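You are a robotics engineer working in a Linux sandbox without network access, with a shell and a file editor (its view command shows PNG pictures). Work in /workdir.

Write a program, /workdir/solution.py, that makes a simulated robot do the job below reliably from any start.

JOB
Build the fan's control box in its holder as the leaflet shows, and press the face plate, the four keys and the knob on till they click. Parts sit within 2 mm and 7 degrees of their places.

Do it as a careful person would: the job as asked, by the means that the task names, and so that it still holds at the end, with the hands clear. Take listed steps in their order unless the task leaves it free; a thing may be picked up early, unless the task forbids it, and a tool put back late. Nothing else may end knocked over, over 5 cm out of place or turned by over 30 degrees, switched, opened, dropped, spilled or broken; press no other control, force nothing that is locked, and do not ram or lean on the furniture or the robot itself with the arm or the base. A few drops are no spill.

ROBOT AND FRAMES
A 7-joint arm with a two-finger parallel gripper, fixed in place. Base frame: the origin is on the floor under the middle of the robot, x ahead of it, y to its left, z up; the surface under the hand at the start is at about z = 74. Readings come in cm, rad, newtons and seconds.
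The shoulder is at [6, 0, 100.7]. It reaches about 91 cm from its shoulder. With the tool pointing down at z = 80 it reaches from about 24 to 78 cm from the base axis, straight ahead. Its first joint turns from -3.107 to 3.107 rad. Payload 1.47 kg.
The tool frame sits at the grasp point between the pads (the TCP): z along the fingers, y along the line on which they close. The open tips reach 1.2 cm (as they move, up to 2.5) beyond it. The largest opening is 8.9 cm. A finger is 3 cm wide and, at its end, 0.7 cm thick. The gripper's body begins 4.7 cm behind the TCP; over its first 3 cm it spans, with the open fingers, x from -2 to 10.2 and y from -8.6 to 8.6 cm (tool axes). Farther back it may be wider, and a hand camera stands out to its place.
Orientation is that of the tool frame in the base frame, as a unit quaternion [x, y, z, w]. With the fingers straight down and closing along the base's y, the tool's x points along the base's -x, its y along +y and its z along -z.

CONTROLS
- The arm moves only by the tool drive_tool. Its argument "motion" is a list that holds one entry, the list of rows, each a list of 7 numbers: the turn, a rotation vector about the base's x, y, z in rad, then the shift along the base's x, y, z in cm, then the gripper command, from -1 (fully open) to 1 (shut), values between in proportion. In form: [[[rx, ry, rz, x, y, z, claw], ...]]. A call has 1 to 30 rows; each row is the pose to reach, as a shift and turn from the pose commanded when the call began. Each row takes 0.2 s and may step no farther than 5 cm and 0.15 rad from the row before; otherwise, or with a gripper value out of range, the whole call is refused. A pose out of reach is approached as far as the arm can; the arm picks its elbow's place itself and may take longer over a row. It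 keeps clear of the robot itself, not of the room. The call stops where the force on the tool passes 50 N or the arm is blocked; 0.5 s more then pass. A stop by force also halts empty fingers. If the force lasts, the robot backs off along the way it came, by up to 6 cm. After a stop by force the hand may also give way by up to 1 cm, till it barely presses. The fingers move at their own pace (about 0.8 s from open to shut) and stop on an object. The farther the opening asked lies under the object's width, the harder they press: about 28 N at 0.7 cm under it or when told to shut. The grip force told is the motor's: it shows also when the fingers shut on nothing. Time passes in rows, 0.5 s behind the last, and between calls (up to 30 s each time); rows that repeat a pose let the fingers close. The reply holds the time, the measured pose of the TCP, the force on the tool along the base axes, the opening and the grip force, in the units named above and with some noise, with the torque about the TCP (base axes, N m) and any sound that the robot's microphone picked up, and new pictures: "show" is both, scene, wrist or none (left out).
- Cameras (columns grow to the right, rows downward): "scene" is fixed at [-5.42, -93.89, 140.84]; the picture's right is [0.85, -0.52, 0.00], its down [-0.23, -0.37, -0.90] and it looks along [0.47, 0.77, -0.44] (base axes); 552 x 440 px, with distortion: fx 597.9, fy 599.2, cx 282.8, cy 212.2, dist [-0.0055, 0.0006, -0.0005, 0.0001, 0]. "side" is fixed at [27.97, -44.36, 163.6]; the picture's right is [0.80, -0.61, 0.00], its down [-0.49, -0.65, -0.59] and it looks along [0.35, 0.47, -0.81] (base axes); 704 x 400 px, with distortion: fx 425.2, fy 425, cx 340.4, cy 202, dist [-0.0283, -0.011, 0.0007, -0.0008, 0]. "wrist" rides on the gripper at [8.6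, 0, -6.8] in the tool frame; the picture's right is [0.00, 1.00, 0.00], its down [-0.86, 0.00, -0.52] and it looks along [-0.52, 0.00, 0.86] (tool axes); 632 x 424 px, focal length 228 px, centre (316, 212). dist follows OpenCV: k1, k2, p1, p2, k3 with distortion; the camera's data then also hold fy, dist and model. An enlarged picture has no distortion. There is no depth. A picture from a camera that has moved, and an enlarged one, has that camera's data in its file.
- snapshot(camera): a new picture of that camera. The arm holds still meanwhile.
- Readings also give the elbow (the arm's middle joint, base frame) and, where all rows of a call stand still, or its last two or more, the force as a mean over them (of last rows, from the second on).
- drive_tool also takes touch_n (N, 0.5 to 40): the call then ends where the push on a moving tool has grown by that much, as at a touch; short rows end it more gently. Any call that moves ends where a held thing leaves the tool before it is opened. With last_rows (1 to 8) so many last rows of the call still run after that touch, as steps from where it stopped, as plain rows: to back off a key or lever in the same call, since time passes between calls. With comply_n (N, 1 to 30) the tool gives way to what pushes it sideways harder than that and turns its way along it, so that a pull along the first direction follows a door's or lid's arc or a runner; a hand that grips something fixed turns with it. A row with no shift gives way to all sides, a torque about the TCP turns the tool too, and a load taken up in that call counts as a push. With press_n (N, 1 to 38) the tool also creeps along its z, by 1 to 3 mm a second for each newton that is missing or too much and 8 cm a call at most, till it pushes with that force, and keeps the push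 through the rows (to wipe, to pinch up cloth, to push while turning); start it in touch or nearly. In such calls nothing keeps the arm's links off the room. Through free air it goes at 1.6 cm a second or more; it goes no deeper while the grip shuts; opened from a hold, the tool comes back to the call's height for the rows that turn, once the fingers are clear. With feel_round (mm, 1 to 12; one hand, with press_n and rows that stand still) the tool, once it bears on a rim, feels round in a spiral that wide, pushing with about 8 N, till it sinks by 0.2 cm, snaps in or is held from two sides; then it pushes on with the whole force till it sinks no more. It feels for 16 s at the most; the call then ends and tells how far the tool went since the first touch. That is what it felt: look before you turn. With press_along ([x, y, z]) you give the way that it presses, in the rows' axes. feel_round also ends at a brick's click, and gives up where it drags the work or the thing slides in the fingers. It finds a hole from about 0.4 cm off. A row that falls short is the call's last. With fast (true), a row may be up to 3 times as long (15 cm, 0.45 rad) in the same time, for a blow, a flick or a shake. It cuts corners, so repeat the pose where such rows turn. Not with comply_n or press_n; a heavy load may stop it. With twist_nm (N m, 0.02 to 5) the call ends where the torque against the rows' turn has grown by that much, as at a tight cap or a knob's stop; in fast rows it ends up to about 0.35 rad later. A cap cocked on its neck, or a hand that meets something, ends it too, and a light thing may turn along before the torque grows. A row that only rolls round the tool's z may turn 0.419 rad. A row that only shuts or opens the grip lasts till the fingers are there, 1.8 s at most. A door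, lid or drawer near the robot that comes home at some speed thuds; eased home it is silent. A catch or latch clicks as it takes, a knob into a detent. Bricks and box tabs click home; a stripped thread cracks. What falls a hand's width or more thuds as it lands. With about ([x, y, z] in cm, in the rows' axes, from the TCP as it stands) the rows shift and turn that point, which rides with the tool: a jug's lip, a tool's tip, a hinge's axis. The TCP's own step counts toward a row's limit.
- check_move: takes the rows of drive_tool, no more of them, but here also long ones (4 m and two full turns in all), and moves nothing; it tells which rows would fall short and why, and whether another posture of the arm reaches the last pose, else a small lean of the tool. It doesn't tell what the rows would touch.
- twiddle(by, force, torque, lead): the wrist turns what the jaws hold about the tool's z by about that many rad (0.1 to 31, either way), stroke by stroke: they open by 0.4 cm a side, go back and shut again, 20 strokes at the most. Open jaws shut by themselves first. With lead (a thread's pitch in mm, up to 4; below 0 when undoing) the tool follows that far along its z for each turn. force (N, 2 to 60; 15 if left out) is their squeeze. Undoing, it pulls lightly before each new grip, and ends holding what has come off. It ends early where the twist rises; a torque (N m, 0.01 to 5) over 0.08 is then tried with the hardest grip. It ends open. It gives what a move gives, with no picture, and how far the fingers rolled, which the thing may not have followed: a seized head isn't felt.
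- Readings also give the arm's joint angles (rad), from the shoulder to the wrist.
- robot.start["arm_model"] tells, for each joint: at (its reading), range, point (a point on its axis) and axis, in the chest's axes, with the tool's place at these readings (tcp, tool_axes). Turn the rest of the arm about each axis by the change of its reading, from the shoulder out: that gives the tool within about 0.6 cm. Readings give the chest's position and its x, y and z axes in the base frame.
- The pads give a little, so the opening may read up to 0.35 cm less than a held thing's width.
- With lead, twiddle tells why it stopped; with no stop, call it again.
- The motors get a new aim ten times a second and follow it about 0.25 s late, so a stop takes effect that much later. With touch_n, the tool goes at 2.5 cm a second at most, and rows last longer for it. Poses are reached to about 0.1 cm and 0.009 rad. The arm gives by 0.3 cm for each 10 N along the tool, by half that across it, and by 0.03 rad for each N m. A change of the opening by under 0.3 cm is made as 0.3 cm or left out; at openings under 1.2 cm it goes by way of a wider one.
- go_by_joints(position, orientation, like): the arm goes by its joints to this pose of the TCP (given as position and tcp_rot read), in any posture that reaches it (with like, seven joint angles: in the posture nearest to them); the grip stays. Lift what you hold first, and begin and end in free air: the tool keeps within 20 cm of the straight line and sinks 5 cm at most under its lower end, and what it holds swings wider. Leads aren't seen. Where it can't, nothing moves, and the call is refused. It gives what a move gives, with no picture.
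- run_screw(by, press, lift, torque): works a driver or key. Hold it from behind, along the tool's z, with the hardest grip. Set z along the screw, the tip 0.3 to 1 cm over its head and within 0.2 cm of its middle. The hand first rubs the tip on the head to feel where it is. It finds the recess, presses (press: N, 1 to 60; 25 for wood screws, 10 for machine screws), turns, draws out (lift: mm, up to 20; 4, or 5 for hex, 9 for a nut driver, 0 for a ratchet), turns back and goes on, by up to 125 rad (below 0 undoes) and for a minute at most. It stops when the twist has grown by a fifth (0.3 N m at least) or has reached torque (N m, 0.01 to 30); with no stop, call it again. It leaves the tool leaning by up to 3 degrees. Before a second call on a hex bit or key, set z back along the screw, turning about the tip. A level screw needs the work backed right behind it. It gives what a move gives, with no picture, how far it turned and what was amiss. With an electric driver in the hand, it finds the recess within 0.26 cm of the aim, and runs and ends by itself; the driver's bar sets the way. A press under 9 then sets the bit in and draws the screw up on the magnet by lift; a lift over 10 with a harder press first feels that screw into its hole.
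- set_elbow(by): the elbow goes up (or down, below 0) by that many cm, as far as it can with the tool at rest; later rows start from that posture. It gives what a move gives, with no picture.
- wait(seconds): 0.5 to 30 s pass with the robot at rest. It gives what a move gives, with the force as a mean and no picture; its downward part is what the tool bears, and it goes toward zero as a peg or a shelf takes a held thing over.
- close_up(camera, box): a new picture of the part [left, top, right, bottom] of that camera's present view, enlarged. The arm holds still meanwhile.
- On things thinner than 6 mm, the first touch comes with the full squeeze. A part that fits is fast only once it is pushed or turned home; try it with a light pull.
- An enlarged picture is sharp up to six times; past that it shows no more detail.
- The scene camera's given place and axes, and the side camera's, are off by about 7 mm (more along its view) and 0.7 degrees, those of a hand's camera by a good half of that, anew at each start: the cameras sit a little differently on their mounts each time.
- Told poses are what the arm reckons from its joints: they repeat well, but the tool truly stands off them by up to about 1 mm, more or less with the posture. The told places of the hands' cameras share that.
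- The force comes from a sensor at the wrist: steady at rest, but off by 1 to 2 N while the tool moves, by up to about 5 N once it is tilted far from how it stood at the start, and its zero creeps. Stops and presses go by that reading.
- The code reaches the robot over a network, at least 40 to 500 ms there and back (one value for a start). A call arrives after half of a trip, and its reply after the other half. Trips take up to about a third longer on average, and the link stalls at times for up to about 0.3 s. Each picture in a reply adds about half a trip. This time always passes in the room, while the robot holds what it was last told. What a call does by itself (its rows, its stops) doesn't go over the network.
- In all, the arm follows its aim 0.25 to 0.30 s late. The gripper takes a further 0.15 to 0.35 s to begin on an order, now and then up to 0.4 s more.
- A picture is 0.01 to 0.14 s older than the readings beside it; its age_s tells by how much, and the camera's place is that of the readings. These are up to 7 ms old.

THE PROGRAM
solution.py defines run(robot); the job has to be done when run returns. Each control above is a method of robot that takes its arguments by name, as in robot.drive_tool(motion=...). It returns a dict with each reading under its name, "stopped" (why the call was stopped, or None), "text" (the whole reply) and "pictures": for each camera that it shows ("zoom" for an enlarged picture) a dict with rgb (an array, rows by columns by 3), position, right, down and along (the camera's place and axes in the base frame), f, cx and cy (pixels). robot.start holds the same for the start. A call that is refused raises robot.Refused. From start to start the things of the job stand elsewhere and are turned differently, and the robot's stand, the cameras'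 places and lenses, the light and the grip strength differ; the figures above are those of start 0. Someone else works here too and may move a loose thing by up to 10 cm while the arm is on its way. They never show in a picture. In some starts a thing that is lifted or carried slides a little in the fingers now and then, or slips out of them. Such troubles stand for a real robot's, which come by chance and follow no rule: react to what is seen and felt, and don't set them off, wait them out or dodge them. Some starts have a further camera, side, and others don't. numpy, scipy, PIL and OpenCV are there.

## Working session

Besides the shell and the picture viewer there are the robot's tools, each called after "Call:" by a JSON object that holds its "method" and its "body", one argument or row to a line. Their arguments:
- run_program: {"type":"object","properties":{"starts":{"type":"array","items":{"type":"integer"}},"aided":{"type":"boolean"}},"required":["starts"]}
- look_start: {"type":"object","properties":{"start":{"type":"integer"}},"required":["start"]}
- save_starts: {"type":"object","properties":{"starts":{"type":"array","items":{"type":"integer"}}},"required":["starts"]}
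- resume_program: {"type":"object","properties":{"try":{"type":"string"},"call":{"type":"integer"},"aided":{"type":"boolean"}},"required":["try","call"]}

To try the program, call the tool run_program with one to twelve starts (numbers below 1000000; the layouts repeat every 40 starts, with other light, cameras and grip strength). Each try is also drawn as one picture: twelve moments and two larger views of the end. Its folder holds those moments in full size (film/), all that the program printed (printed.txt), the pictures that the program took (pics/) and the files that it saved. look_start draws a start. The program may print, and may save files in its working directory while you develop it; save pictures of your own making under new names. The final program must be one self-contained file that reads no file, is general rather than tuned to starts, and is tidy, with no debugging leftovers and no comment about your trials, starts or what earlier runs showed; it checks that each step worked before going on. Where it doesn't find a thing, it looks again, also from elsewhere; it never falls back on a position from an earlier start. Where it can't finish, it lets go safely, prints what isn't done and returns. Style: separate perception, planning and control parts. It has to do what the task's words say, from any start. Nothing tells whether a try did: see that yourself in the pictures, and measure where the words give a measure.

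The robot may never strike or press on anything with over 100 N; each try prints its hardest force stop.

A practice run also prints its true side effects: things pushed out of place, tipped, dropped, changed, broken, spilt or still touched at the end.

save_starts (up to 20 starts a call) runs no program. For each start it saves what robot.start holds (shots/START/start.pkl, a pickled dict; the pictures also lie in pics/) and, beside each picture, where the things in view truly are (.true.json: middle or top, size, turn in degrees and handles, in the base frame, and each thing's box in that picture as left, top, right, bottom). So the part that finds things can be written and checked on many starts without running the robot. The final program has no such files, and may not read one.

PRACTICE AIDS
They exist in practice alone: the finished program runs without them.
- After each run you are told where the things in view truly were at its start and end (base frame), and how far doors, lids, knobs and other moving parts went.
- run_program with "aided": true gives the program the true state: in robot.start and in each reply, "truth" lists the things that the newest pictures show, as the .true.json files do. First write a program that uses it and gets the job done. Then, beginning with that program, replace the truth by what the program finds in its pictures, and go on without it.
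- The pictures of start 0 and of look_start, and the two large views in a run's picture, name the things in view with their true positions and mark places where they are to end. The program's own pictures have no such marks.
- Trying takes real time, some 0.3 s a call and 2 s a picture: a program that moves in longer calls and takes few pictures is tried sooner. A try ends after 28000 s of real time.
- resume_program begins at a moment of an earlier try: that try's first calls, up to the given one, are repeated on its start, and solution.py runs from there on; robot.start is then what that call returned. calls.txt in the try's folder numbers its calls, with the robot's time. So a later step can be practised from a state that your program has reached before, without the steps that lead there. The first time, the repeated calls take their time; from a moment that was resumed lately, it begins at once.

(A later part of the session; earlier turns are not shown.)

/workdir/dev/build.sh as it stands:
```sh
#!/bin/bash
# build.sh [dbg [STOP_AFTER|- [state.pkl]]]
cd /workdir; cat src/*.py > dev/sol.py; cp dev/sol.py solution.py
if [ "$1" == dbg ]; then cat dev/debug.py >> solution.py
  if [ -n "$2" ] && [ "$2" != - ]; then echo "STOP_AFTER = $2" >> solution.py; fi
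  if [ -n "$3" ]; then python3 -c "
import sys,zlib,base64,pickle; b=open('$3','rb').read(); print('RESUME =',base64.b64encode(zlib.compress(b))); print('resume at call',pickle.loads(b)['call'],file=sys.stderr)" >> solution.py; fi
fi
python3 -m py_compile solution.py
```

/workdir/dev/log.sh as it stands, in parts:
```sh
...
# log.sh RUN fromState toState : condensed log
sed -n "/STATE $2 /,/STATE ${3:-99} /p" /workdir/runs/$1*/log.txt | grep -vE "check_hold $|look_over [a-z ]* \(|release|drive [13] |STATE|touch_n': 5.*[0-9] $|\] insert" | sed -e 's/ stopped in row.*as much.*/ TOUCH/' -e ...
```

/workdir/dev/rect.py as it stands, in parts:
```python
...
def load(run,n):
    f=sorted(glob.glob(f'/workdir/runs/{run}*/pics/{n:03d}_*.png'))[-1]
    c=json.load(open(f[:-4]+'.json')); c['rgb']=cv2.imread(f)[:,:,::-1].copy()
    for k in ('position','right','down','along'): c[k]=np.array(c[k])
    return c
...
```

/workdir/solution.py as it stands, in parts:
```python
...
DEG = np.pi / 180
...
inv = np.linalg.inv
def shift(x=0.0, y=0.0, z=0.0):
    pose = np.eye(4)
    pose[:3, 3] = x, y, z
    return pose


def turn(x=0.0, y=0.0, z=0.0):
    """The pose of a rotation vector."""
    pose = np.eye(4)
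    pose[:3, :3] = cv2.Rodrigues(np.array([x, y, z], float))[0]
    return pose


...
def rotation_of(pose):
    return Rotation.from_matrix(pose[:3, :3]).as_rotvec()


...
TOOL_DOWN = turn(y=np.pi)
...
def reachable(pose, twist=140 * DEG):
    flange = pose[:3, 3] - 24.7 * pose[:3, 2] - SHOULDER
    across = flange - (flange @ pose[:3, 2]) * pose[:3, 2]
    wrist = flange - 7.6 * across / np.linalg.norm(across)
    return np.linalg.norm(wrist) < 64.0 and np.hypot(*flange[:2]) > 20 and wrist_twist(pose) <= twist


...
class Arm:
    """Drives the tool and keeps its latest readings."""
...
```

Call:
{"method": "run_program", "body": {
  "starts": [5,2,6,8,9],
  "aided": true
}}

```text
start 5: the program ran to its end; ended at 1028 s after 533 calls; force stops 0; side effects: none; picture: runs/021_start5/film.png
truly, at the start (base frame, cm): cream switch case middle [50.3, 27.9, 74.8], turned 11.0 degrees; black key stem middle [47.2, -21.0, 76.0], turned 136.0 degrees; black key stem middle [53.1, -2.2, 76.0], turned -109.0 degrees; black key stem middle [75.1, 8.4, 76.0], turned 111.0 degrees; black key stem middle [50.3, -8.3, 76.0], turned 145.0 degrees; orange pilot lamp middle [78.4, -25.6, 75.7], turned -102.0 degrees; steel latch bar middle [69.3, -2.0, 74.2], turned -87.0 degrees; copper speed contact middle [63.5, -9.0, 75.5], turned -90.0 degrees; copper speed contact middle [63.5, -12.0, 75.5], turned -90.0 degrees; copper speed contact middle [63.5, -15.0, 75.5], turned -90.0 degrees; brass contact rail middle [63.5, -22.3, 75.5], turned -90.0 degrees; clockwork timer middle [70.3, 20.0, 76.1], turned 179.0 degrees; grey face plate middle [69.4, 38.1, 74.8], turned 115.0 degrees; red push key middle [69.9, -13.8, 74.7], turned 47.0 degrees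; white push key middle [77.0, 4.4, 74.7], turned -61.0 degrees; yellow push key middle [68.8, -24.9, 74.7], turned -96.0 degrees
truly, at the end (base frame, cm): cream switch case middle [61.1, 8.1, 75.8], turned -90.0 degrees; black key stem middle [61.0, 9.9, 77.4], turned -90.0 degrees; black key stem middle [61.0, 7.5, 77.4], turned 0.0 degrees; black key stem middle [61.0, 14.7, 77.4], turned -180.0 degrees; black key stem middle [61.1, 12.3, 77.4], turned -87.0 degrees; orange pilot lamp middle [61.0, 5.6, 77.1], turned -12.0 degrees; steel latch bar middle [61.1, 11.1, 76.8], turned 90.0 degrees; copper speed contact middle [59.2, 7.4, 76.5], turned -90.0 degrees; copper speed contact middle [59.2, 9.8, 76.5], turned -90.0 degrees; copper speed contact middle [59.3, 12.3, 76.5], turned -90.0 degrees; brass contact rail middle [68.0, -3.2, 75.1], turned 17.0 degrees; clockwork timer middle [61.1, 2.3, 77.4], turned -133.0 degrees; grey face plate middle [61.1, 8.1, 77.5], turned -90.0 degrees; red push key middle [61.1, 14.7, 79.4], turned 90.0 degrees; white push key middle [61.1, 12.3, 79.4], turned -88.0 degrees; yellow push key middle [61.1, 9.9, 79.4], turned -90.0 degrees
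SKIP rail the rail is out of reach

start 2: the program ran to its end; ended at 861 s after 444 calls; force stops 0; side effects: none; picture: runs/021_start2/film.png
truly, at the start (base frame, cm): cream switch case middle [45.7, 29.5, 74.8], turned -172.0 degrees; black key stem middle [66.5, 27.5, 76.0], turned 46.0 degrees; black key stem middle [54.1, -19.2, 76.0], turned 97.0 degrees; black key stem middle [66.3, 11.3, 76.0], turned -113.0 degrees; black key stem middle [46.6, 4.7, 76.0], turned -166.0 degrees; orange pilot lamp middle [64.5, -2.5, 75.7], turned -135.0 degrees; steel latch bar middle [73.2, 8.0, 74.2], turned -98.0 degrees; copper speed contact middle [58.5, -4.0, 75.5], turned -90.0 degrees; copper speed contact middle [58.5, -7.0, 75.5], turned -90.0 degrees; copper speed contact middle [58.5, -10.0, 75.5], turned -90.0 degrees; brass contact rail middle [58.5, -17.3, 75.5], turned -90.0 degrees; clockwork timer middle [41.0, 3.1, 76.1], turned -32.0 degrees; grey face plate middle [60.1, 47.9, 74.8], turned 92.0 degrees; red push key middle [49.0, 0.4, 74.7], turned 76.0 degrees; white push key middle [64.1, -14.3, 74.7], turned 20.0 degrees; yellow push key middle [55.2, -26.7, 74.7], turned -60.0 degrees
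truly, at the end (base frame, cm): cream switch case middle [56.1, 13.1, 75.8], turned -90.0 degrees; black key stem middle [56.0, 17.3, 77.4], turned 90.0 degrees; black key stem middle [56.0, 14.9, 77.4], turned 180.0 degrees; black key stem middle [56.1, 19.7, 77.4], turned 0.0 degrees; black key stem middle [56.0, 12.5, 77.4], turned -90.0 degrees; orange pilot lamp middle [56.0, 10.6, 77.1], turned -30.0 degrees; steel latch bar middle [56.1, 16.2, 76.8], turned -90.0 degrees; copper speed contact middle [54.2, 12.4, 76.5], turned -90.0 degrees; copper speed contact middle [54.3, 14.9, 76.5], turned -90.0 degrees; copper speed contact middle [54.2, 17.3, 76.5], turned -90.0 degrees; brass contact rail middle [57.8, 16.1, 76.5], turned 90.0 degrees; clockwork timer middle [56.1, 7.3, 77.4], turned 56.0 degrees; grey face plate middle [56.1, 13.1, 77.5], turned -90.0 degrees; red push key middle [56.1, 19.7, 79.4], turned -90.0 degrees; white push key middle [56.1, 17.3, 79.4], turned 90.0 degrees; yellow push key middle [56.1, 14.9, 79.5], turned 89.0 degrees

start 6: the program ran to its end; ended at 323 s after 177 calls; force stops 0; side effects: none; picture: runs/021_start6/film.png
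truly, at the start (base frame, cm): cream switch case middle [43.1, 18.0, 74.8], turned -91.0 degrees; black key stem middle [74.2, -43.4, 76.0], turned -52.0 degrees; black key stem middle [75.3, -37.7, 76.0], turned -86.0 degrees; black key stem middle [50.8, -10.7, 76.0], turned 168.0 degrees; black key stem middle [47.7, -6.5, 76.0], turned 87.0 degrees; orange pilot lamp middle [76.0, -13.3, 75.7], turned 56.0 degrees; steel latch bar middle [76.7, -3.6, 74.2], turned -60.0 degrees; copper speed contact middle [63.5, -19.0, 75.5], turned -90.0 degrees; copper speed contact middle [63.5, -22.0, 75.5], turned -90.0 degrees; copper speed contact middle [63.5, -25.0, 75.5], turned -90.0 degrees; brass contact rail middle [63.5, -32.3, 75.5], turned -90.0 degrees; clockwork timer middle [80.7, 29.6, 76.1], turned 48.0 degrees; grey face plate middle [72.8, 17.2, 74.8], turned -4.0 degrees; red push key middle [68.8, -38.8, 74.7], turned -114.0 degrees; white push key middle [46.7, -0.7, 74.7], turned -117.0 degrees; yellow push key middle [46.6, -31.4, 74.7], turned 77.0 degrees
truly, at the end (base frame, cm): cream switch case middle [61.1, -1.9, 75.8], turned -90.0 degrees; black key stem middle [74.2, -43.4, 76.0], turned -52.0 degrees; black key stem middle [75.3, -37.7, 76.0], turned -86.0 degrees; black key stem middle [61.1, -2.5, 77.4], turned -91.0 degrees; black key stem middle [47.7, -6.5, 76.0], turned 87.0 degrees; orange pilot lamp middle [76.0, -13.3, 75.7], turned 56.0 degrees; steel latch bar middle [76.7, -3.6, 74.2], turned -60.0 degrees; copper speed contact middle [63.5, -19.0, 75.5], turned -90.0 degrees; copper speed contact middle [63.5, -22.0, 75.5], turned -90.0 degrees; copper speed contact middle [63.5, -25.0, 75.5], turned -90.0 degrees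; brass contact rail middle [63.5, -32.3, 75.5], turned -90.0 degrees; clockwork timer middle [80.7, 29.6, 76.1], turned 48.0 degrees; grey face plate middle [72.8, 17.2, 74.8], turned -4.0 degrees; red push key middle [68.8, -38.8, 74.7], turned -114.0 degrees; white push key middle [46.7, -0.7, 74.7], turned -117.0 degrees; yellow push key middle [46.6, -31.4, 74.7], turned 77.0 degrees
answer
Refused: row 1 steps farther than a row can; nothing moved

start 8: the program ran to its end; ended at 937 s after 484 calls; force stops 1, the hardest at 50 N; side effects: none; picture: runs/021_start8/film.png
truly, at the start (base frame, cm): cream switch case middle [40.6, 16.9, 74.8], turned -106.0 degrees; black key stem middle [63.4, 2.3, 76.0], turned 0.0 degrees; black key stem middle [40.6, -18.3, 76.0], turned 86.0 degrees; black key stem middle [72.4, 14.9, 76.0], turned 59.0 degrees; black key stem middle [77.2, -19.7, 76.0], turned -55.0 degrees; orange pilot lamp middle [62.6, -24.2, 75.7], turned 30.0 degrees; steel latch bar middle [71.0, 4.4, 74.2], turned -98.0 degrees; copper speed contact middle [58.5, -4.0, 75.5], turned -90.0 degrees; copper speed contact middle [58.5, -7.0, 75.5], turned -90.0 degrees; copper speed contact middle [58.5, -10.0, 75.5], turned -90.0 degrees; brass contact rail middle [58.5, -17.3, 75.5], turned -90.0 degrees; clockwork timer middle [66.1, -8.4, 76.1], turned -51.0 degrees; grey face plate middle [63.0, 44.8, 74.8], turned 112.0 degrees; red push key middle [64.4, -16.2, 74.7], turned -75.0 degrees; white push key middle [51.6, -28.4, 74.7], turned 103.0 degrees; yellow push key middle [48.8, 2.0, 74.7], turned 122.0 degrees
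truly, at the end (base frame, cm): cream switch case middle [56.1, 13.0, 75.8], turned -90.0 degrees; black key stem middle [56.0, 17.2, 77.4], turned 90.0 degrees; black key stem middle [56.0, 14.9, 77.4], turned -180.0 degrees; black key stem middle [56.0, 12.4, 77.4], turned -180.0 degrees; black key stem middle [56.0, 19.7, 77.4], turned 90.0 degrees; orange pilot lamp middle [56.1, 10.5, 77.1], turned 154.0 degrees; steel latch bar middle [56.1, 16.0, 76.8], turned 90.0 degrees; copper speed contact middle [54.2, 12.4, 76.5], turned -90.0 degrees; copper speed contact middle [54.3, 14.9, 76.5], turned -90.0 degrees; copper speed contact middle [54.3, 17.2, 76.5], turned -90.0 degrees; brass contact rail middle [57.8, 16.1, 76.5], turned 90.0 degrees; clockwork timer middle [56.1, 7.2, 77.4], turned 58.0 degrees; grey face plate middle [56.1, 13.0, 77.5], turned -90.0 degrees; red push key middle [56.1, 19.6, 79.4], turned 90.0 degrees; white push key middle [56.1, 17.2, 79.5], turned -90.0 degrees; yellow push key middle [56.1, 14.8, 79.4], turned 90.0 degrees

start 9: the program ran to its end; ended at 1015 s after 566 calls; force stops 0; side effects: none; picture: runs/021_start9/film.png
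truly, at the start (base frame, cm): cream switch case middle [41.5, 20.0, 74.8], turned -81.0 degrees; black key stem middle [42.0, -8.8, 76.0], turned -156.0 degrees; black key stem middle [62.0, 22.4, 76.0], turned 151.0 degrees; black key stem middle [69.6, -38.1, 76.0], turned -145.0 degrees; black key stem middle [71.3, 1.0, 76.0], turned 4.0 degrees; orange pilot lamp middle [43.9, 7.2, 75.7], turned -81.0 degrees; steel latch bar middle [64.3, -0.9, 74.2], turned -86.0 degrees; copper speed contact middle [58.5, -9.0, 75.5], turned -90.0 degrees; copper speed contact middle [58.5, -12.0, 75.5], turned -90.0 degrees; copper speed contact middle [58.5, -15.0, 75.5], turned -90.0 degrees; brass contact rail middle [58.5, -22.3, 75.5], turned -90.0 degrees; clockwork timer middle [71.3, 29.6, 76.1], turned -6.0 degrees; grey face plate middle [55.1, 35.6, 74.8], turned -79.0 degrees; red push key middle [74.8, -3.7, 74.7], turned 170.0 degrees; white push key middle [69.3, -3.7, 74.8], turned -166.0 degrees; yellow push key middle [67.3, 7.3, 74.7], turned -56.0 degrees
truly, at the end (base frame, cm): cream switch case middle [56.1, 7.9, 75.8], turned -90.0 degrees; black key stem middle [56.1, 9.8, 77.4], turned -89.0 degrees; black key stem middle [56.1, 12.2, 77.4], turned -180.0 degrees; black key stem middle [56.1, 7.3, 77.4], turned 90.0 degrees; orange pilot lamp middle [56.0, 5.5, 77.1], turned 10.0 degrees; steel latch bar middle [56.0, 10.9, 76.8], turned 90.0 degrees; copper speed contact middle [54.2, 7.4, 76.5], turned -90.0 degrees; copper speed contact middle [54.3, 9.8, 76.5], turned -90.0 degrees; copper speed contact middle [54.3, 12.2, 76.5], turned -90.0 degrees; brass contact rail middle [57.9, 10.9, 76.5], turned 90.0 degrees; clockwork timer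 middle [56.1, 2.1, 77.4], turned 91.0 degrees; grey face plate middle [56.1, 7.9, 77.5], turned -90.0 degrees; red push key middle [56.1, 14.5, 79.4], turned -90.0 degrees; white push key middle [56.1, 12.1, 79.5], turned -90.0 degrees; yellow push key middle [56.1, 9.7, 79.4], turned 91.0 degrees; blue push key middle [56.1, 7.3, 79.4], turned 90.0 degrees
```

```bash
cd /workdir && cat > dev/ev.sh <<'E'
#!/bin/bash
# ev.sh RUNPREFIX : notable events per run
for d in /workdir/runs/$1*; do echo "== $(basename $d) $(grep STATE $d/log.txt | tail -1 | cut -d' ' -f2-)"
awk '/\] build_in /{step=$3" "$4" "$5} / ! (look_over|insert|press|search|set_down|bring_near|check|build_in|stand)|\] bring_near|\] search|STOP|= find False|Traceback/{l=$0; sub(/time: .*chest axes: [^|]*\|/,"",l); print substr(l,1,110)" <"step">"}' $d/log.txt
grep TRUTH $d/log.txt | sed 's/\[ */[/g' | awk '{s=$0; sub(/.*off\(tool\) \[/,"",s); split(s,a,/[] ]+/); if (a[1]^2+a[2]^2+a[3]^2>0.03 || $NF>2) print}'
done
E
chmod +x dev/ev.sh; dev/ev.sh 021; echo; sed -n '/build_in yellow rail/,/build_in metal/p' runs/021_start5/log.txt | grep -vE "drive [13] |check_hold $" | sed -e 's/ stopped in row.*as much.*/ TOUCH/' | cut -c1-130 | head -24; tail -32 runs/021_start6/log.txt | grep -E "^\[|line" | cut -c1-230 | head -14
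```

```text
== 021_start2 STATE 18 call 443 cpu 37 t 859.5 MB 364
[399] bring_near knob <black knob x5.8>
[262]    TRUTH clockwork timer off(tool) [0.18 -0.03  0.03] yaw 57.0 tilt 0
[301]    TRUTH grey face plate off(tool) [0.02 0.07 0.17] yaw -90.0 tilt 0
[368]    TRUTH white push key off(tool) [0.18 -0.12  0.01] yaw 90.0 tilt 0
== 021_start5 STATE 18 call 532 cpu 53 t 1026.6 MB 364
[142]  ! look_over Mislaid  <black stem x-6.6>
[142] search stem  <black stem x-6.6>
[157]  ! look_over Mislaid  <black stem x-6.6>
[157] search stem  <black stem x-6.6>
[168]  = find False <black stem x-6.6>
[206] bring_near bar <steel bar x-3.0>
[219]    STOP  stopped in row 5: the held thing left the tool; the commanded pose is now the measured one <steel bar x-3.0>
[219]  ! set_down Slipped  <steel bar x-3.0>
[219]  ! bring_near Slipped  <steel bar x-3.0>
[219] search bar  <steel bar x-3.0>
[314]    STOP  stopped in row 20: the held thing left the tool; the commanded pose is now the measured one <yellow rail x-3.0>
[314]  ! insert Slipped  <yellow rail x-3.0>
[314] search rail  <yellow rail x-3.0>
[325] bring_near rail <yellow rail x-3.0>
[325]  ! bring_near Stuck the rail is out of reach <yellow rail x-3.0>
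[325]  ! build_in Stuck the rail is out of reach <yellow rail x-3.0>
[344] bring_near lamp <orange lamp x2.5>
[380] bring_near plate <grey plate x0.0>
[261]    TRUTH copper speed contact off(tool) [0.01  0.01 -0.05] yaw -90.0 tilt 5
[279]    TRUTH copper speed contact off(tool) [-0.01  0.01 -0.08] yaw -90.0 tilt 4
[475]    TRUTH white push key off(tool) [-0.2   0.04  0.2 ] yaw -90.0 tilt 3
== 021_start6 STATE 2 call 108 cpu 26 t 230.5 MB 364
[51]  = find False <>
[108] bring_near stem <black stem x-1.8>
[119]  ! bring_near Mislaid  <black stem x-1.8>
[119] search stem  <black stem x-1.8>
[128] bring_near stem <black stem x-1.8>
[139]  ! bring_near Mislaid  <black stem x-1.8>
[139] search stem  <black stem x-1.8>
[148] bring_near stem <black stem x-1.8>
[159]  ! bring_near Mislaid  <black stem x-1.8>
[159] search stem  <black stem x-1.8>
[168] bring_near stem <black stem x-1.8>
[177]  ! bring_near Refused row 1 steps farther than a row can; nothing moved <black stem x-1.8>
[177]  ! build_in Refused row 1 steps farther than a row can; nothing moved <black stem x-1.8>
[177] Traceback (most recent call last): <black stem x-1.8>
[104]    TRUTH black key stem off(tool) [0.17 -0.01 -0.13] yaw -91.0 tilt 0
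== 021_start8 STATE 18 call 483 cpu 40 t 935.0 MB 363
[141] bring_near stem <black stem x-6.6>
[307] bring_near plate <grey plate x0.0>
[353]    STOP  heard: snap | stops so far: 1, the hardest at 50 N | stopped in row 14: the force on the tool p <grey plate x0.0>
[376] bring_near yellow key <yellow key x-1.8>
[229]    TRUTH copper speed contact off(tool) [-0.09 -0.06 -0.01] yaw -90.0 tilt 3
[341]    TRUTH grey face plate off(tool) [-0.16  0.01  0.09] yaw -91.0 tilt 0
== 021_start9 STATE 18 call 565 cpu 48 t 1013.8 MB 365
[140] bring_near stem <black stem x-6.6>
[272] bring_near timer <metal timer x5.8>
[283]  ! bring_near Mislaid  <metal timer x5.8>
[283] search timer  <metal timer x5.8>
[292] bring_near timer <metal timer x5.8>
[303]  ! bring_near Mislaid  <metal timer x5.8>
[303] search timer  <metal timer x5.8>
[312] bring_near timer <metal timer x5.8>
[323]  ! bring_near Mislaid  <metal timer x5.8>
[323] search timer  <metal timer x5.8>
[332] bring_near timer <metal timer x5.8>
[461] bring_near white key <white key x-4.2>
[497] bring_near red key <red key x-6.6>

[302] build_in yellow rail x-3.0
[302] pick rail grasp(-5.100,0.000,4.172|180.00) w0.4 o1.8
[303] look_over rail (63.522,-17.178,78.565|90.23)
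[305]   fit#308 look_over hand v[305] (63.472,-22.208,74.393|-90.27) s0.77/0.75
[307]    drive 9 {'touch_n': 5} [63.51, -17.08, 79.81]  F [-0.5, -0.6, 0.2] gap 1.79 
[308]   fit#309 pinpoint hand v[305, 308] (63.491,-22.202,74.276|-90.38 t1.2,-0.0) s0.63/0.73
[308]   fit#310 pinpoint hand v[305, 308] (63.479,-22.228,74.389|-90.44) s0.75/0.75
[310]    drive 7 {'touch_n': 3} [63.52, -17.11, 78.51]  F [-0.3, -0.6, -0.1] gap 1.79 
[312]   fit#311 pick hand v[312] (-5.132,0.011,-4.092|-179.98 t0.0,0.3) s0.81/0.81
[313] insert yellow rail x-3.0 grasp(-5.100,0.000,4.172|180.00) w0.4 o1.8
[314]    STOP time: 600.6 | position: [62.98, -2.03, 84.63] | tcp_rot: [0.972, 0.236, 0.003, -0.001] | force: [-0.2, -0.4, 0.5] | 
[314]    drive 28  [62.98, -2.03, 84.63]  F [-0.2, -0.4, 0.5] gap 0.0 stopped in row 20: the held thing left the tool; the command
[314]  ! insert Slipped 
[314] search rail 
[321] find rail 
[321] inspect rail (68.000,-3.750,74.012|15.00)
[323]   fit#312 recognise rail (68.417,-4.392,74.393|16.56) s0.61/0.52
[323]   fit#323 recognise rail (68.544,-4.351,74.476|16.87 t0.5,-5.5) s0.63/0.55
[323]  = inspect False
[323] inspect rail (67.750,-2.250,74.012|15.00)
[325]   fit#340 recognise rail (67.319,-2.059,74.392|16.77) s0.58/0.52
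[325]   fit#347 recognise rail (67.842,-2.229,74.370|16.73 t50.6,12.0) s0.76/0.76
[325]  = inspect True
[325]  = find True
  File "solution.py", line 1842, in g
  File "solution.py", line 1651, in bring_near
  File "solution.py", line 1842, in g
  File "solution.py", line 1609, in pick
  File "solution.py", line 1407, in feel_to
  File "solution.py", line 1400, in move
  File "solution.py", line 1400, in <genexpr>
  File "solution.py", line 1384, in drive
  File "solution.py", line 1793, in g
```

```bash
cd /workdir && f() { awk -v a=$2 -v b=$3 '{n=substr($1,2)+0} n>=a&&n<=b' runs/$1/log.txt | grep -vE "check_hold $" | sed -e 's/ stopped in row.*as much.*got/ TOUCH/' -e "s/{'touch_n': \([0-9.]*\)}/T\1/" -e 's/  */ /g' | cut -c1-${4:-150}; }; declare -f f > dev/f.sh; f 021_start6 108 119 | tail -13; f 021_start6 174 177 260| head -4; echo; f 021_start9 272 283 | tail -12; echo;  f 021_start8 348 354 | grep -v STOP; echo; f 021_start5 137 190 | grep -E "fit|search|=" | cut -c1-100
```

```text
[108] pick stem grasp(-0.602,0.000,4.543|180.00 t-0.0,-25.0) w1.0 o2.4
[109] drive 1 [60.98, -2.57, 83.97] F [-0.7, 0.3, 0.1] gap 2.4 
[109] look_over stem (74.746,-37.810,78.546|-177.00 t1.3,-25.0)
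[111] fit#232 look_over stem v[111] (75.311,-37.729,74.002|3.50) s0.98/0.98
[113] drive 14 T5 [69.27, -37.64, 83.37] F [-0.7, 0.2, 0.1] gap 2.4 
[114] fit#233 pinpoint stem v[111, 114] (75.302,-37.740,74.166|3.31 t-0.1,-0.2) s0.77/0.88
[114] fit#234 pinpoint stem v[111, 114] (75.277,-37.736,74.005|3.22) s0.67/0.82
[116] drive 26 T3 [69.63, -37.52, 83.29] F [-1.0, 0.4, 0.0] gap 2.4 
[117] drive 1 [69.63, -37.52, 83.3] F [-1.0, 0.3, 0.1] gap 0.0 
[118] drive 1 [69.63, -37.52, 83.3] F [-0.9, 0.4, -0.1] gap 2.4 
[119] ! pick Mislaid 
[119] ! bring_near Mislaid 
[119] search stem 
[174] fit#266 pinpoint stem v[171, 174] (75.309,-37.676,73.962|3.60 t0.9,-0.3) s0.85/0.92
[174] fit#267 pinpoint stem v[171, 174] (75.312,-37.732,74.003|3.39) s0.73/0.73
[176] drive 28 T3 [70.04, -37.01, 83.15] F [-0.8, 0.8, -0.2] gap 2.4 
[177] ! pick Refused row 1 steps farther than a row can; nothing moved

[273] look_over timer (70.505,29.172,79.093|-150.94)
[275] fit#285 look_over timer v[275] (71.295,29.637,74.033|4.76) s0.73/0.73
[277] drive 6 T5 [70.51, 29.17, 80.75] F [0.6, -0.4, -0.1] gap 5.77 
[278] fit#286 pinpoint timer v[275, 278] (71.299,29.579,74.028|5.55 t-0.8,0.4) s0.68/0.74
[278] fit#287 pinpoint timer v[275, 278] (71.316,29.609,74.029|6.09) s0.63/0.70
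[279] drive 3 [70.52, 29.04, 80.72] [0.95, 0.311, -0.001, -0.001] F [0.7, -0.2, 0.0] gap 5.77 
[280] drive 8 T3 [70.46, 29.01, 79.07] F [0.6, -0.5, 0.0] gap 5.77 
[281] drive 1 [70.5, 28.95, 79.06] F [0.4, -0.2, 0.0] gap 0.59 
[282] drive 1 [70.5, 28.96, 79.07] F [0.4, -0.2, 0.0] gap 5.77 
[283] ! pick Mislaid 
[283] ! bring_near Mislaid 
[283] search timer 

[349] drive 2 [58.17, 13.55, 82.99] F [0.1, -0.2, 0.0] gap 0.0 
[350] drive 6 T5 [58.11, 13.48, 81.46] F [0.4, -0.3, 0.1] gap 0.0 
[351] drive 28 T12 [58.13, 13.55, 80.84] F [-0.3, -0.2, 1.5] gap 0.0 TOUCH
[352] drive 3 [58.18, 13.48, 81.27] [0.708, 0.707, -0.001, 0.001] F [0.5, -0.2, -0.1] gap 0.0 
[353] drive 27 T24 [58.2, 13.49, 80.7] F [-1.7, -0.8, 3.7] gap 0.0 stopped in row 14: the force on the tool passed its limit at 50 N (the readings are
[354] drive 3 [58.23, 13.51, 81.34] [0.708, 0.707, 0.001, 0.004] F [0.3, -0.2, -0.1] gap 0.0 
[354] STATE 13 call 354 cpu 36 t 689.7 MB 363
[354] build_in blue key x0.6
[354] pick blue key grasp(0.400,-0.000,3.033|180.00) w2.6 o4.0

[142] fit#220 look_over stem v[142] (46.906,-21.248,74.013|41.41) s0.28/0.08
[142] search stem 
[151] fit#221 recognise stem (44.045,-3.009,74.013|87.17) s0.56/0.45
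[151] fit#229 recognise stem (44.212,-2.937,75.313|16.54) s0.73/0.46
[151] = inspect True
[151] = find True
[154] fit#239 look_over stem v[154] (44.475,-2.718,74.013|88.03) s0.46/0.34
[157] fit#240 pinpoint stem v[154, 157] (44.667,-2.782,73.833|91.40 t-0.9,-1.9) s0.36/0.24
[157] fit#241 pinpoint stem v[154, 157] (44.514,-2.711,74.012|92.98) s0.33/0.22
[157] search stem 
[166] fit#248 recognise stem (25.535,17.033,74.012|44.95) s0.45/0.34
[166] = inspect False
[168] fit#256 recognise stem (25.552,19.834,74.012|27.83) s0.39/0.28
[168] = inspect False
[168] = find False
[186] = overview 
[188] fit#265 recognise stem (75.012,8.362,74.048|21.21 t-1.2,1.8) s1.00/1.00
[188] = inspect True
[188] = find True
```

```bash
cd /workdir
grep -hE "touch_n': (12|24|34|40)|snap" runs/021_start{2,5,8,9}/log.txt | grep -v STOP | sed -E "s/.*touch_n': ([0-9]+)\}.*(snap)/\1s/; s/.*touch_n': ([0-9]+)\}.*/\1/; s/.*snap/rel/" | paste -sd' '
python3 -c "
import pickle; m=pickle.load(open('shots/6/start.pkl','rb'))['arm_model']; print(m)"; dev/build.sh; cat >> solution.py <<'E'


def run(robot):
    arm = Arm(robot); print(robot.start['text'][:700])
    for x, z in ((74.746, 80.5), (74.746, 84), (72, 82)):
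        g = shift(x, -37.81, z) @ turn(z=-177 * DEG) @ TOOL_DOWN @ turn(y=25 * DEG); h = arm.pose
        print(reachable(g), robot.check_move(motion=[[[float(v) for v in (*rotation_of(g @ inv(h)), *(g - h)[:3, 3], 0)]]])['text'][:400])
E
```

```text
12 24s 12s rel 12s 12s 12 24 34s 12 24s 12s 12s 12s 12s 12 24 34s 12 24s 12s 12s rel 12s 12 24s 12 24 34s 12s 12s rel 12s 12 24 34s
{'at': [0.7566, 0.03334, 0.02758, 1.77622, -0.00052, 1.33029, -2.35567], 'range': [[-3.05433, 3.05433], [-2.02458, 2.05949], [-3.05433, 3.05433], [-0.05236, 3.15905], [-3.05433, 3.05433], [-1.65806, 3.10669], [-3.05433, 3.05433]], 'point': [[6.0, 0.0, 0.0], [6.0, 0.0, 0.0], [6.71, 0.67, 29.28], [10.42, 4.38, 29.11], [35.28, 29.18, 28.54], [35.28, 29.18, 28.54], [40.67, 34.56, 18.85]], 'axis': [[0.0, 0.0, 1.0], [-0.6865, 0.7272, 0.0], [0.0242, 0.0229, 0.9994], [-0.7063, 0.7079, 0.0009], [0.6877, 0.6864, -0.2365], [-0.7064, 0.7079, 0.0004], [0.001, 0.0016, -1.0]], 'slides': [False, False, False, False, False, False, False], 'tcp': [40.69, 34.58, 3.87], 'tool_axes': [[-1.0, 0.0016, -0.001], [0.0016, 1.0, 0.0016], [0.001, 0.0016, -1.0]]}
```

Call:
{"method": "resume_program", "body": {
  "try": "021_start6",
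  "call": 113,
  "aided": true
}}

```text
start 6: the program ran to its end; ended at 239 s after 3 calls; force stops 0; side effects: none; picture: runs/022_start6/film.png
truly, at the start (base frame, cm): cream switch case middle [43.1, 18.0, 74.8], turned -91.0 degrees; black key stem middle [74.2, -43.4, 76.0], turned -52.0 degrees; black key stem middle [75.3, -37.7, 76.0], turned -86.0 degrees; black key stem middle [50.8, -10.7, 76.0], turned 168.0 degrees; black key stem middle [47.7, -6.5, 76.0], turned 87.0 degrees; orange pilot lamp middle [76.0, -13.3, 75.7], turned 56.0 degrees; steel latch bar middle [76.7, -3.6, 74.2], turned -60.0 degrees; copper speed contact middle [63.5, -19.0, 75.5], turned -90.0 degrees; copper speed contact middle [63.5, -22.0, 75.5], turned -90.0 degrees; copper speed contact middle [63.5, -25.0, 75.5], turned -90.0 degrees; brass contact rail middle [63.5, -32.3, 75.5], turned -90.0 degrees; clockwork timer middle [80.7, 29.6, 76.1], turned 48.0 degrees; grey face plate middle [72.8, 17.2, 74.8], turned -4.0 degrees; red push key middle [68.8, -38.8, 74.7], turned -114.0 degrees; white push key middle [46.7, -0.7, 74.7], turned -117.0 degrees; yellow push key middle [46.6, -31.4, 74.7], turned 77.0 degrees
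truly, at the end (base frame, cm): cream switch case middle [61.1, -1.9, 75.8], turned -90.0 degrees; black key stem middle [74.2, -43.4, 76.0], turned -52.0 degrees; black key stem middle [75.3, -37.7, 76.0], turned -86.0 degrees; black key stem middle [61.1, -2.5, 77.4], turned -91.0 degrees; black key stem middle [47.7, -6.5, 76.0], turned 87.0 degrees; orange pilot lamp middle [76.0, -13.3, 75.7], turned 56.0 degrees; steel latch bar middle [76.7, -3.6, 74.2], turned -60.0 degrees; copper speed contact middle [63.5, -19.0, 75.5], turned -90.0 degrees; copper speed contact middle [63.5, -22.0, 75.5], turned -90.0 degrees; copper speed contact middle [63.5, -25.0, 75.5], turned -90.0 degrees; brass contact rail middle [63.5, -32.3, 75.5], turned -90.0 degrees; clockwork timer middle [80.7, 29.6, 76.1], turned 48.0 degrees; grey face plate middle [72.8, 17.2, 74.8], turned -4.0 degrees; red push key middle [68.8, -38.8, 74.7], turned -114.0 degrees; white push key middle [46.7, -0.7, 74.7], turned -117.0 degrees; yellow push key middle [46.6, -31.4, 74.7], turned 77.0 degrees
time: 238.8
position: [69.28, -37.61, 83.38]
tcp_rot: [0.977, 0.031, 0.211, -0.005]
force: [-0.7, 0.2, 0.1]
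torque: [-0.04, -0.08, 0.01]
finger_gap: 2.4
grip_force: 0.0
joint angles: [-3.065, -1.485, 1.571, 1.232, 1.89, 1.45, -1.237]
elbow: [35.53, -3.02, 103.2]
out of reach, approached as far as the arm can: row 1 (row 1: joint 1 at its end (1 is at the shoulder); short by 0.4 cm and 0.0 rad)
joints allow a turn about the tool's z of: [4.189, -1.745]
chest position: [0.01, 0.01, 100.7]
chest axes: [[1.0, 0.0, 0.0], [0.0, 1.0, 0.0], [0.0, 0.0, 1.0]]
True would fall short: row 1 (row 1: joint 1 at its end (1 is at the shoulder); short by 6.1 cm and 0.0 rad; another posture of the arm reaches the last pose)
True would fall short: row 1 (row 1: joint 1 at its end (1 is at the shoulder); short by 5.4 cm and 0.0 rad; another posture of the arm reaches the last pose)
True would fall short: row 1 (row 1: joint 1 at its end (1 is at the shoulder); short by 2.9 cm and 0.017 rad; another posture of the arm reaches the last pose)
```

```bash
cd /workdir; ls; ls src dev; wc -l src/*.py; cat dev/build.sh
```

```text
__pycache__
dev
pics
runs
shots
solution.py
src
start0
v
dev:
base.py
build.sh
case.pkl
case2.pkl
case3.pkl
case4.pkl
col.py
debug.py
ed.py
ev.sh
f.sh
fitlib.py
log.sh
m1.py
m2.py
m3.py
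m4.py
m5.py
m6.py
mont.py
pfit.py
rect.py
show.py
sol.py
src_v1
t1.py
tcal.py
thand.py
tplan.py
tsurvey.py

src:
10_geometry.py
20_fitting.py
30_survey.py
35_recognising.py
40_planning.py
50_control.py
60_job.py
  414 src/10_geometry.py
  268 src/20_fitting.py
  198 src/30_survey.py
  134 src/35_recognising.py
  324 src/40_planning.py
   76 src/50_control.py
  357 src/60_job.py
 1771 total
#!/bin/bash
# build.sh [dbg [STOP_AFTER|- [state.pkl]]]
cd /workdir; cat src/*.py > dev/sol.py; cp dev/sol.py solution.py
if [ "$1" == dbg ]; then cat dev/debug.py >> solution.py
  if [ -n "$2" ] && [ "$2" != - ]; then echo "STOP_AFTER = $2" >> solution.py; fi
  if [ -n "$3" ]; then python3 -c "
import sys,zlib,base64,pickle; b=open('$3','rb').read(); print('RESUME =',base64.b64encode(zlib.compress(b))); print('resume at call',pickle.loads(b)['call'],file=sys.stderr)" >> solution.py; fi
fi
python3 -m py_compile solution.py
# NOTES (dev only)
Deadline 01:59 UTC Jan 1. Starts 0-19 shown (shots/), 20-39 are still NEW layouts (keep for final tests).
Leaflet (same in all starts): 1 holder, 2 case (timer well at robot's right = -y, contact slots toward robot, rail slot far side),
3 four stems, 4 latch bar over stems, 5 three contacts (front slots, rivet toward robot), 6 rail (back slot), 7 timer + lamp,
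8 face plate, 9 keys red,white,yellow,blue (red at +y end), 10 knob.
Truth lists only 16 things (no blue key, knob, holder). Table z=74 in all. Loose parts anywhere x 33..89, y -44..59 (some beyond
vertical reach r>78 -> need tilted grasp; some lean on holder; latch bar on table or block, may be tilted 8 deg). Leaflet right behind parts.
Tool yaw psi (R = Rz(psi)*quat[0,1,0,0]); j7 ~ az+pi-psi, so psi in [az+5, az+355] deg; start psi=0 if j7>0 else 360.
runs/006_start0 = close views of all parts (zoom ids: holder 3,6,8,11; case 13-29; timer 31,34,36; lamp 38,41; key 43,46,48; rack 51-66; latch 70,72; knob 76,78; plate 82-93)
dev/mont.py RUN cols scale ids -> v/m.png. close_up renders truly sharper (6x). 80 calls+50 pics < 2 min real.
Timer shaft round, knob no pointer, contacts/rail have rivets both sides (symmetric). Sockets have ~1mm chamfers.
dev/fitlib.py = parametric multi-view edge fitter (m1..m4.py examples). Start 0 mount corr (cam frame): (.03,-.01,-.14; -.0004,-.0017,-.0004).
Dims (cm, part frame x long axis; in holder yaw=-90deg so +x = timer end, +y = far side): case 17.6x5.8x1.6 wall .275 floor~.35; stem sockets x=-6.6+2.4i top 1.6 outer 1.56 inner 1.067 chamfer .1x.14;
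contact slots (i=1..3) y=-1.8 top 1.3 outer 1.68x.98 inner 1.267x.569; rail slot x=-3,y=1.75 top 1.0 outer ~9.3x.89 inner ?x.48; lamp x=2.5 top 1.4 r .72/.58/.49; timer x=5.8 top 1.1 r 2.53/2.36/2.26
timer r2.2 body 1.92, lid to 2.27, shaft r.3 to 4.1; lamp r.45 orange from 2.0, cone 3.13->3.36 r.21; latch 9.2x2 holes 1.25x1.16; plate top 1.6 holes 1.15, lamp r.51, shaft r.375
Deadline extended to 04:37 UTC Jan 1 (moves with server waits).
```

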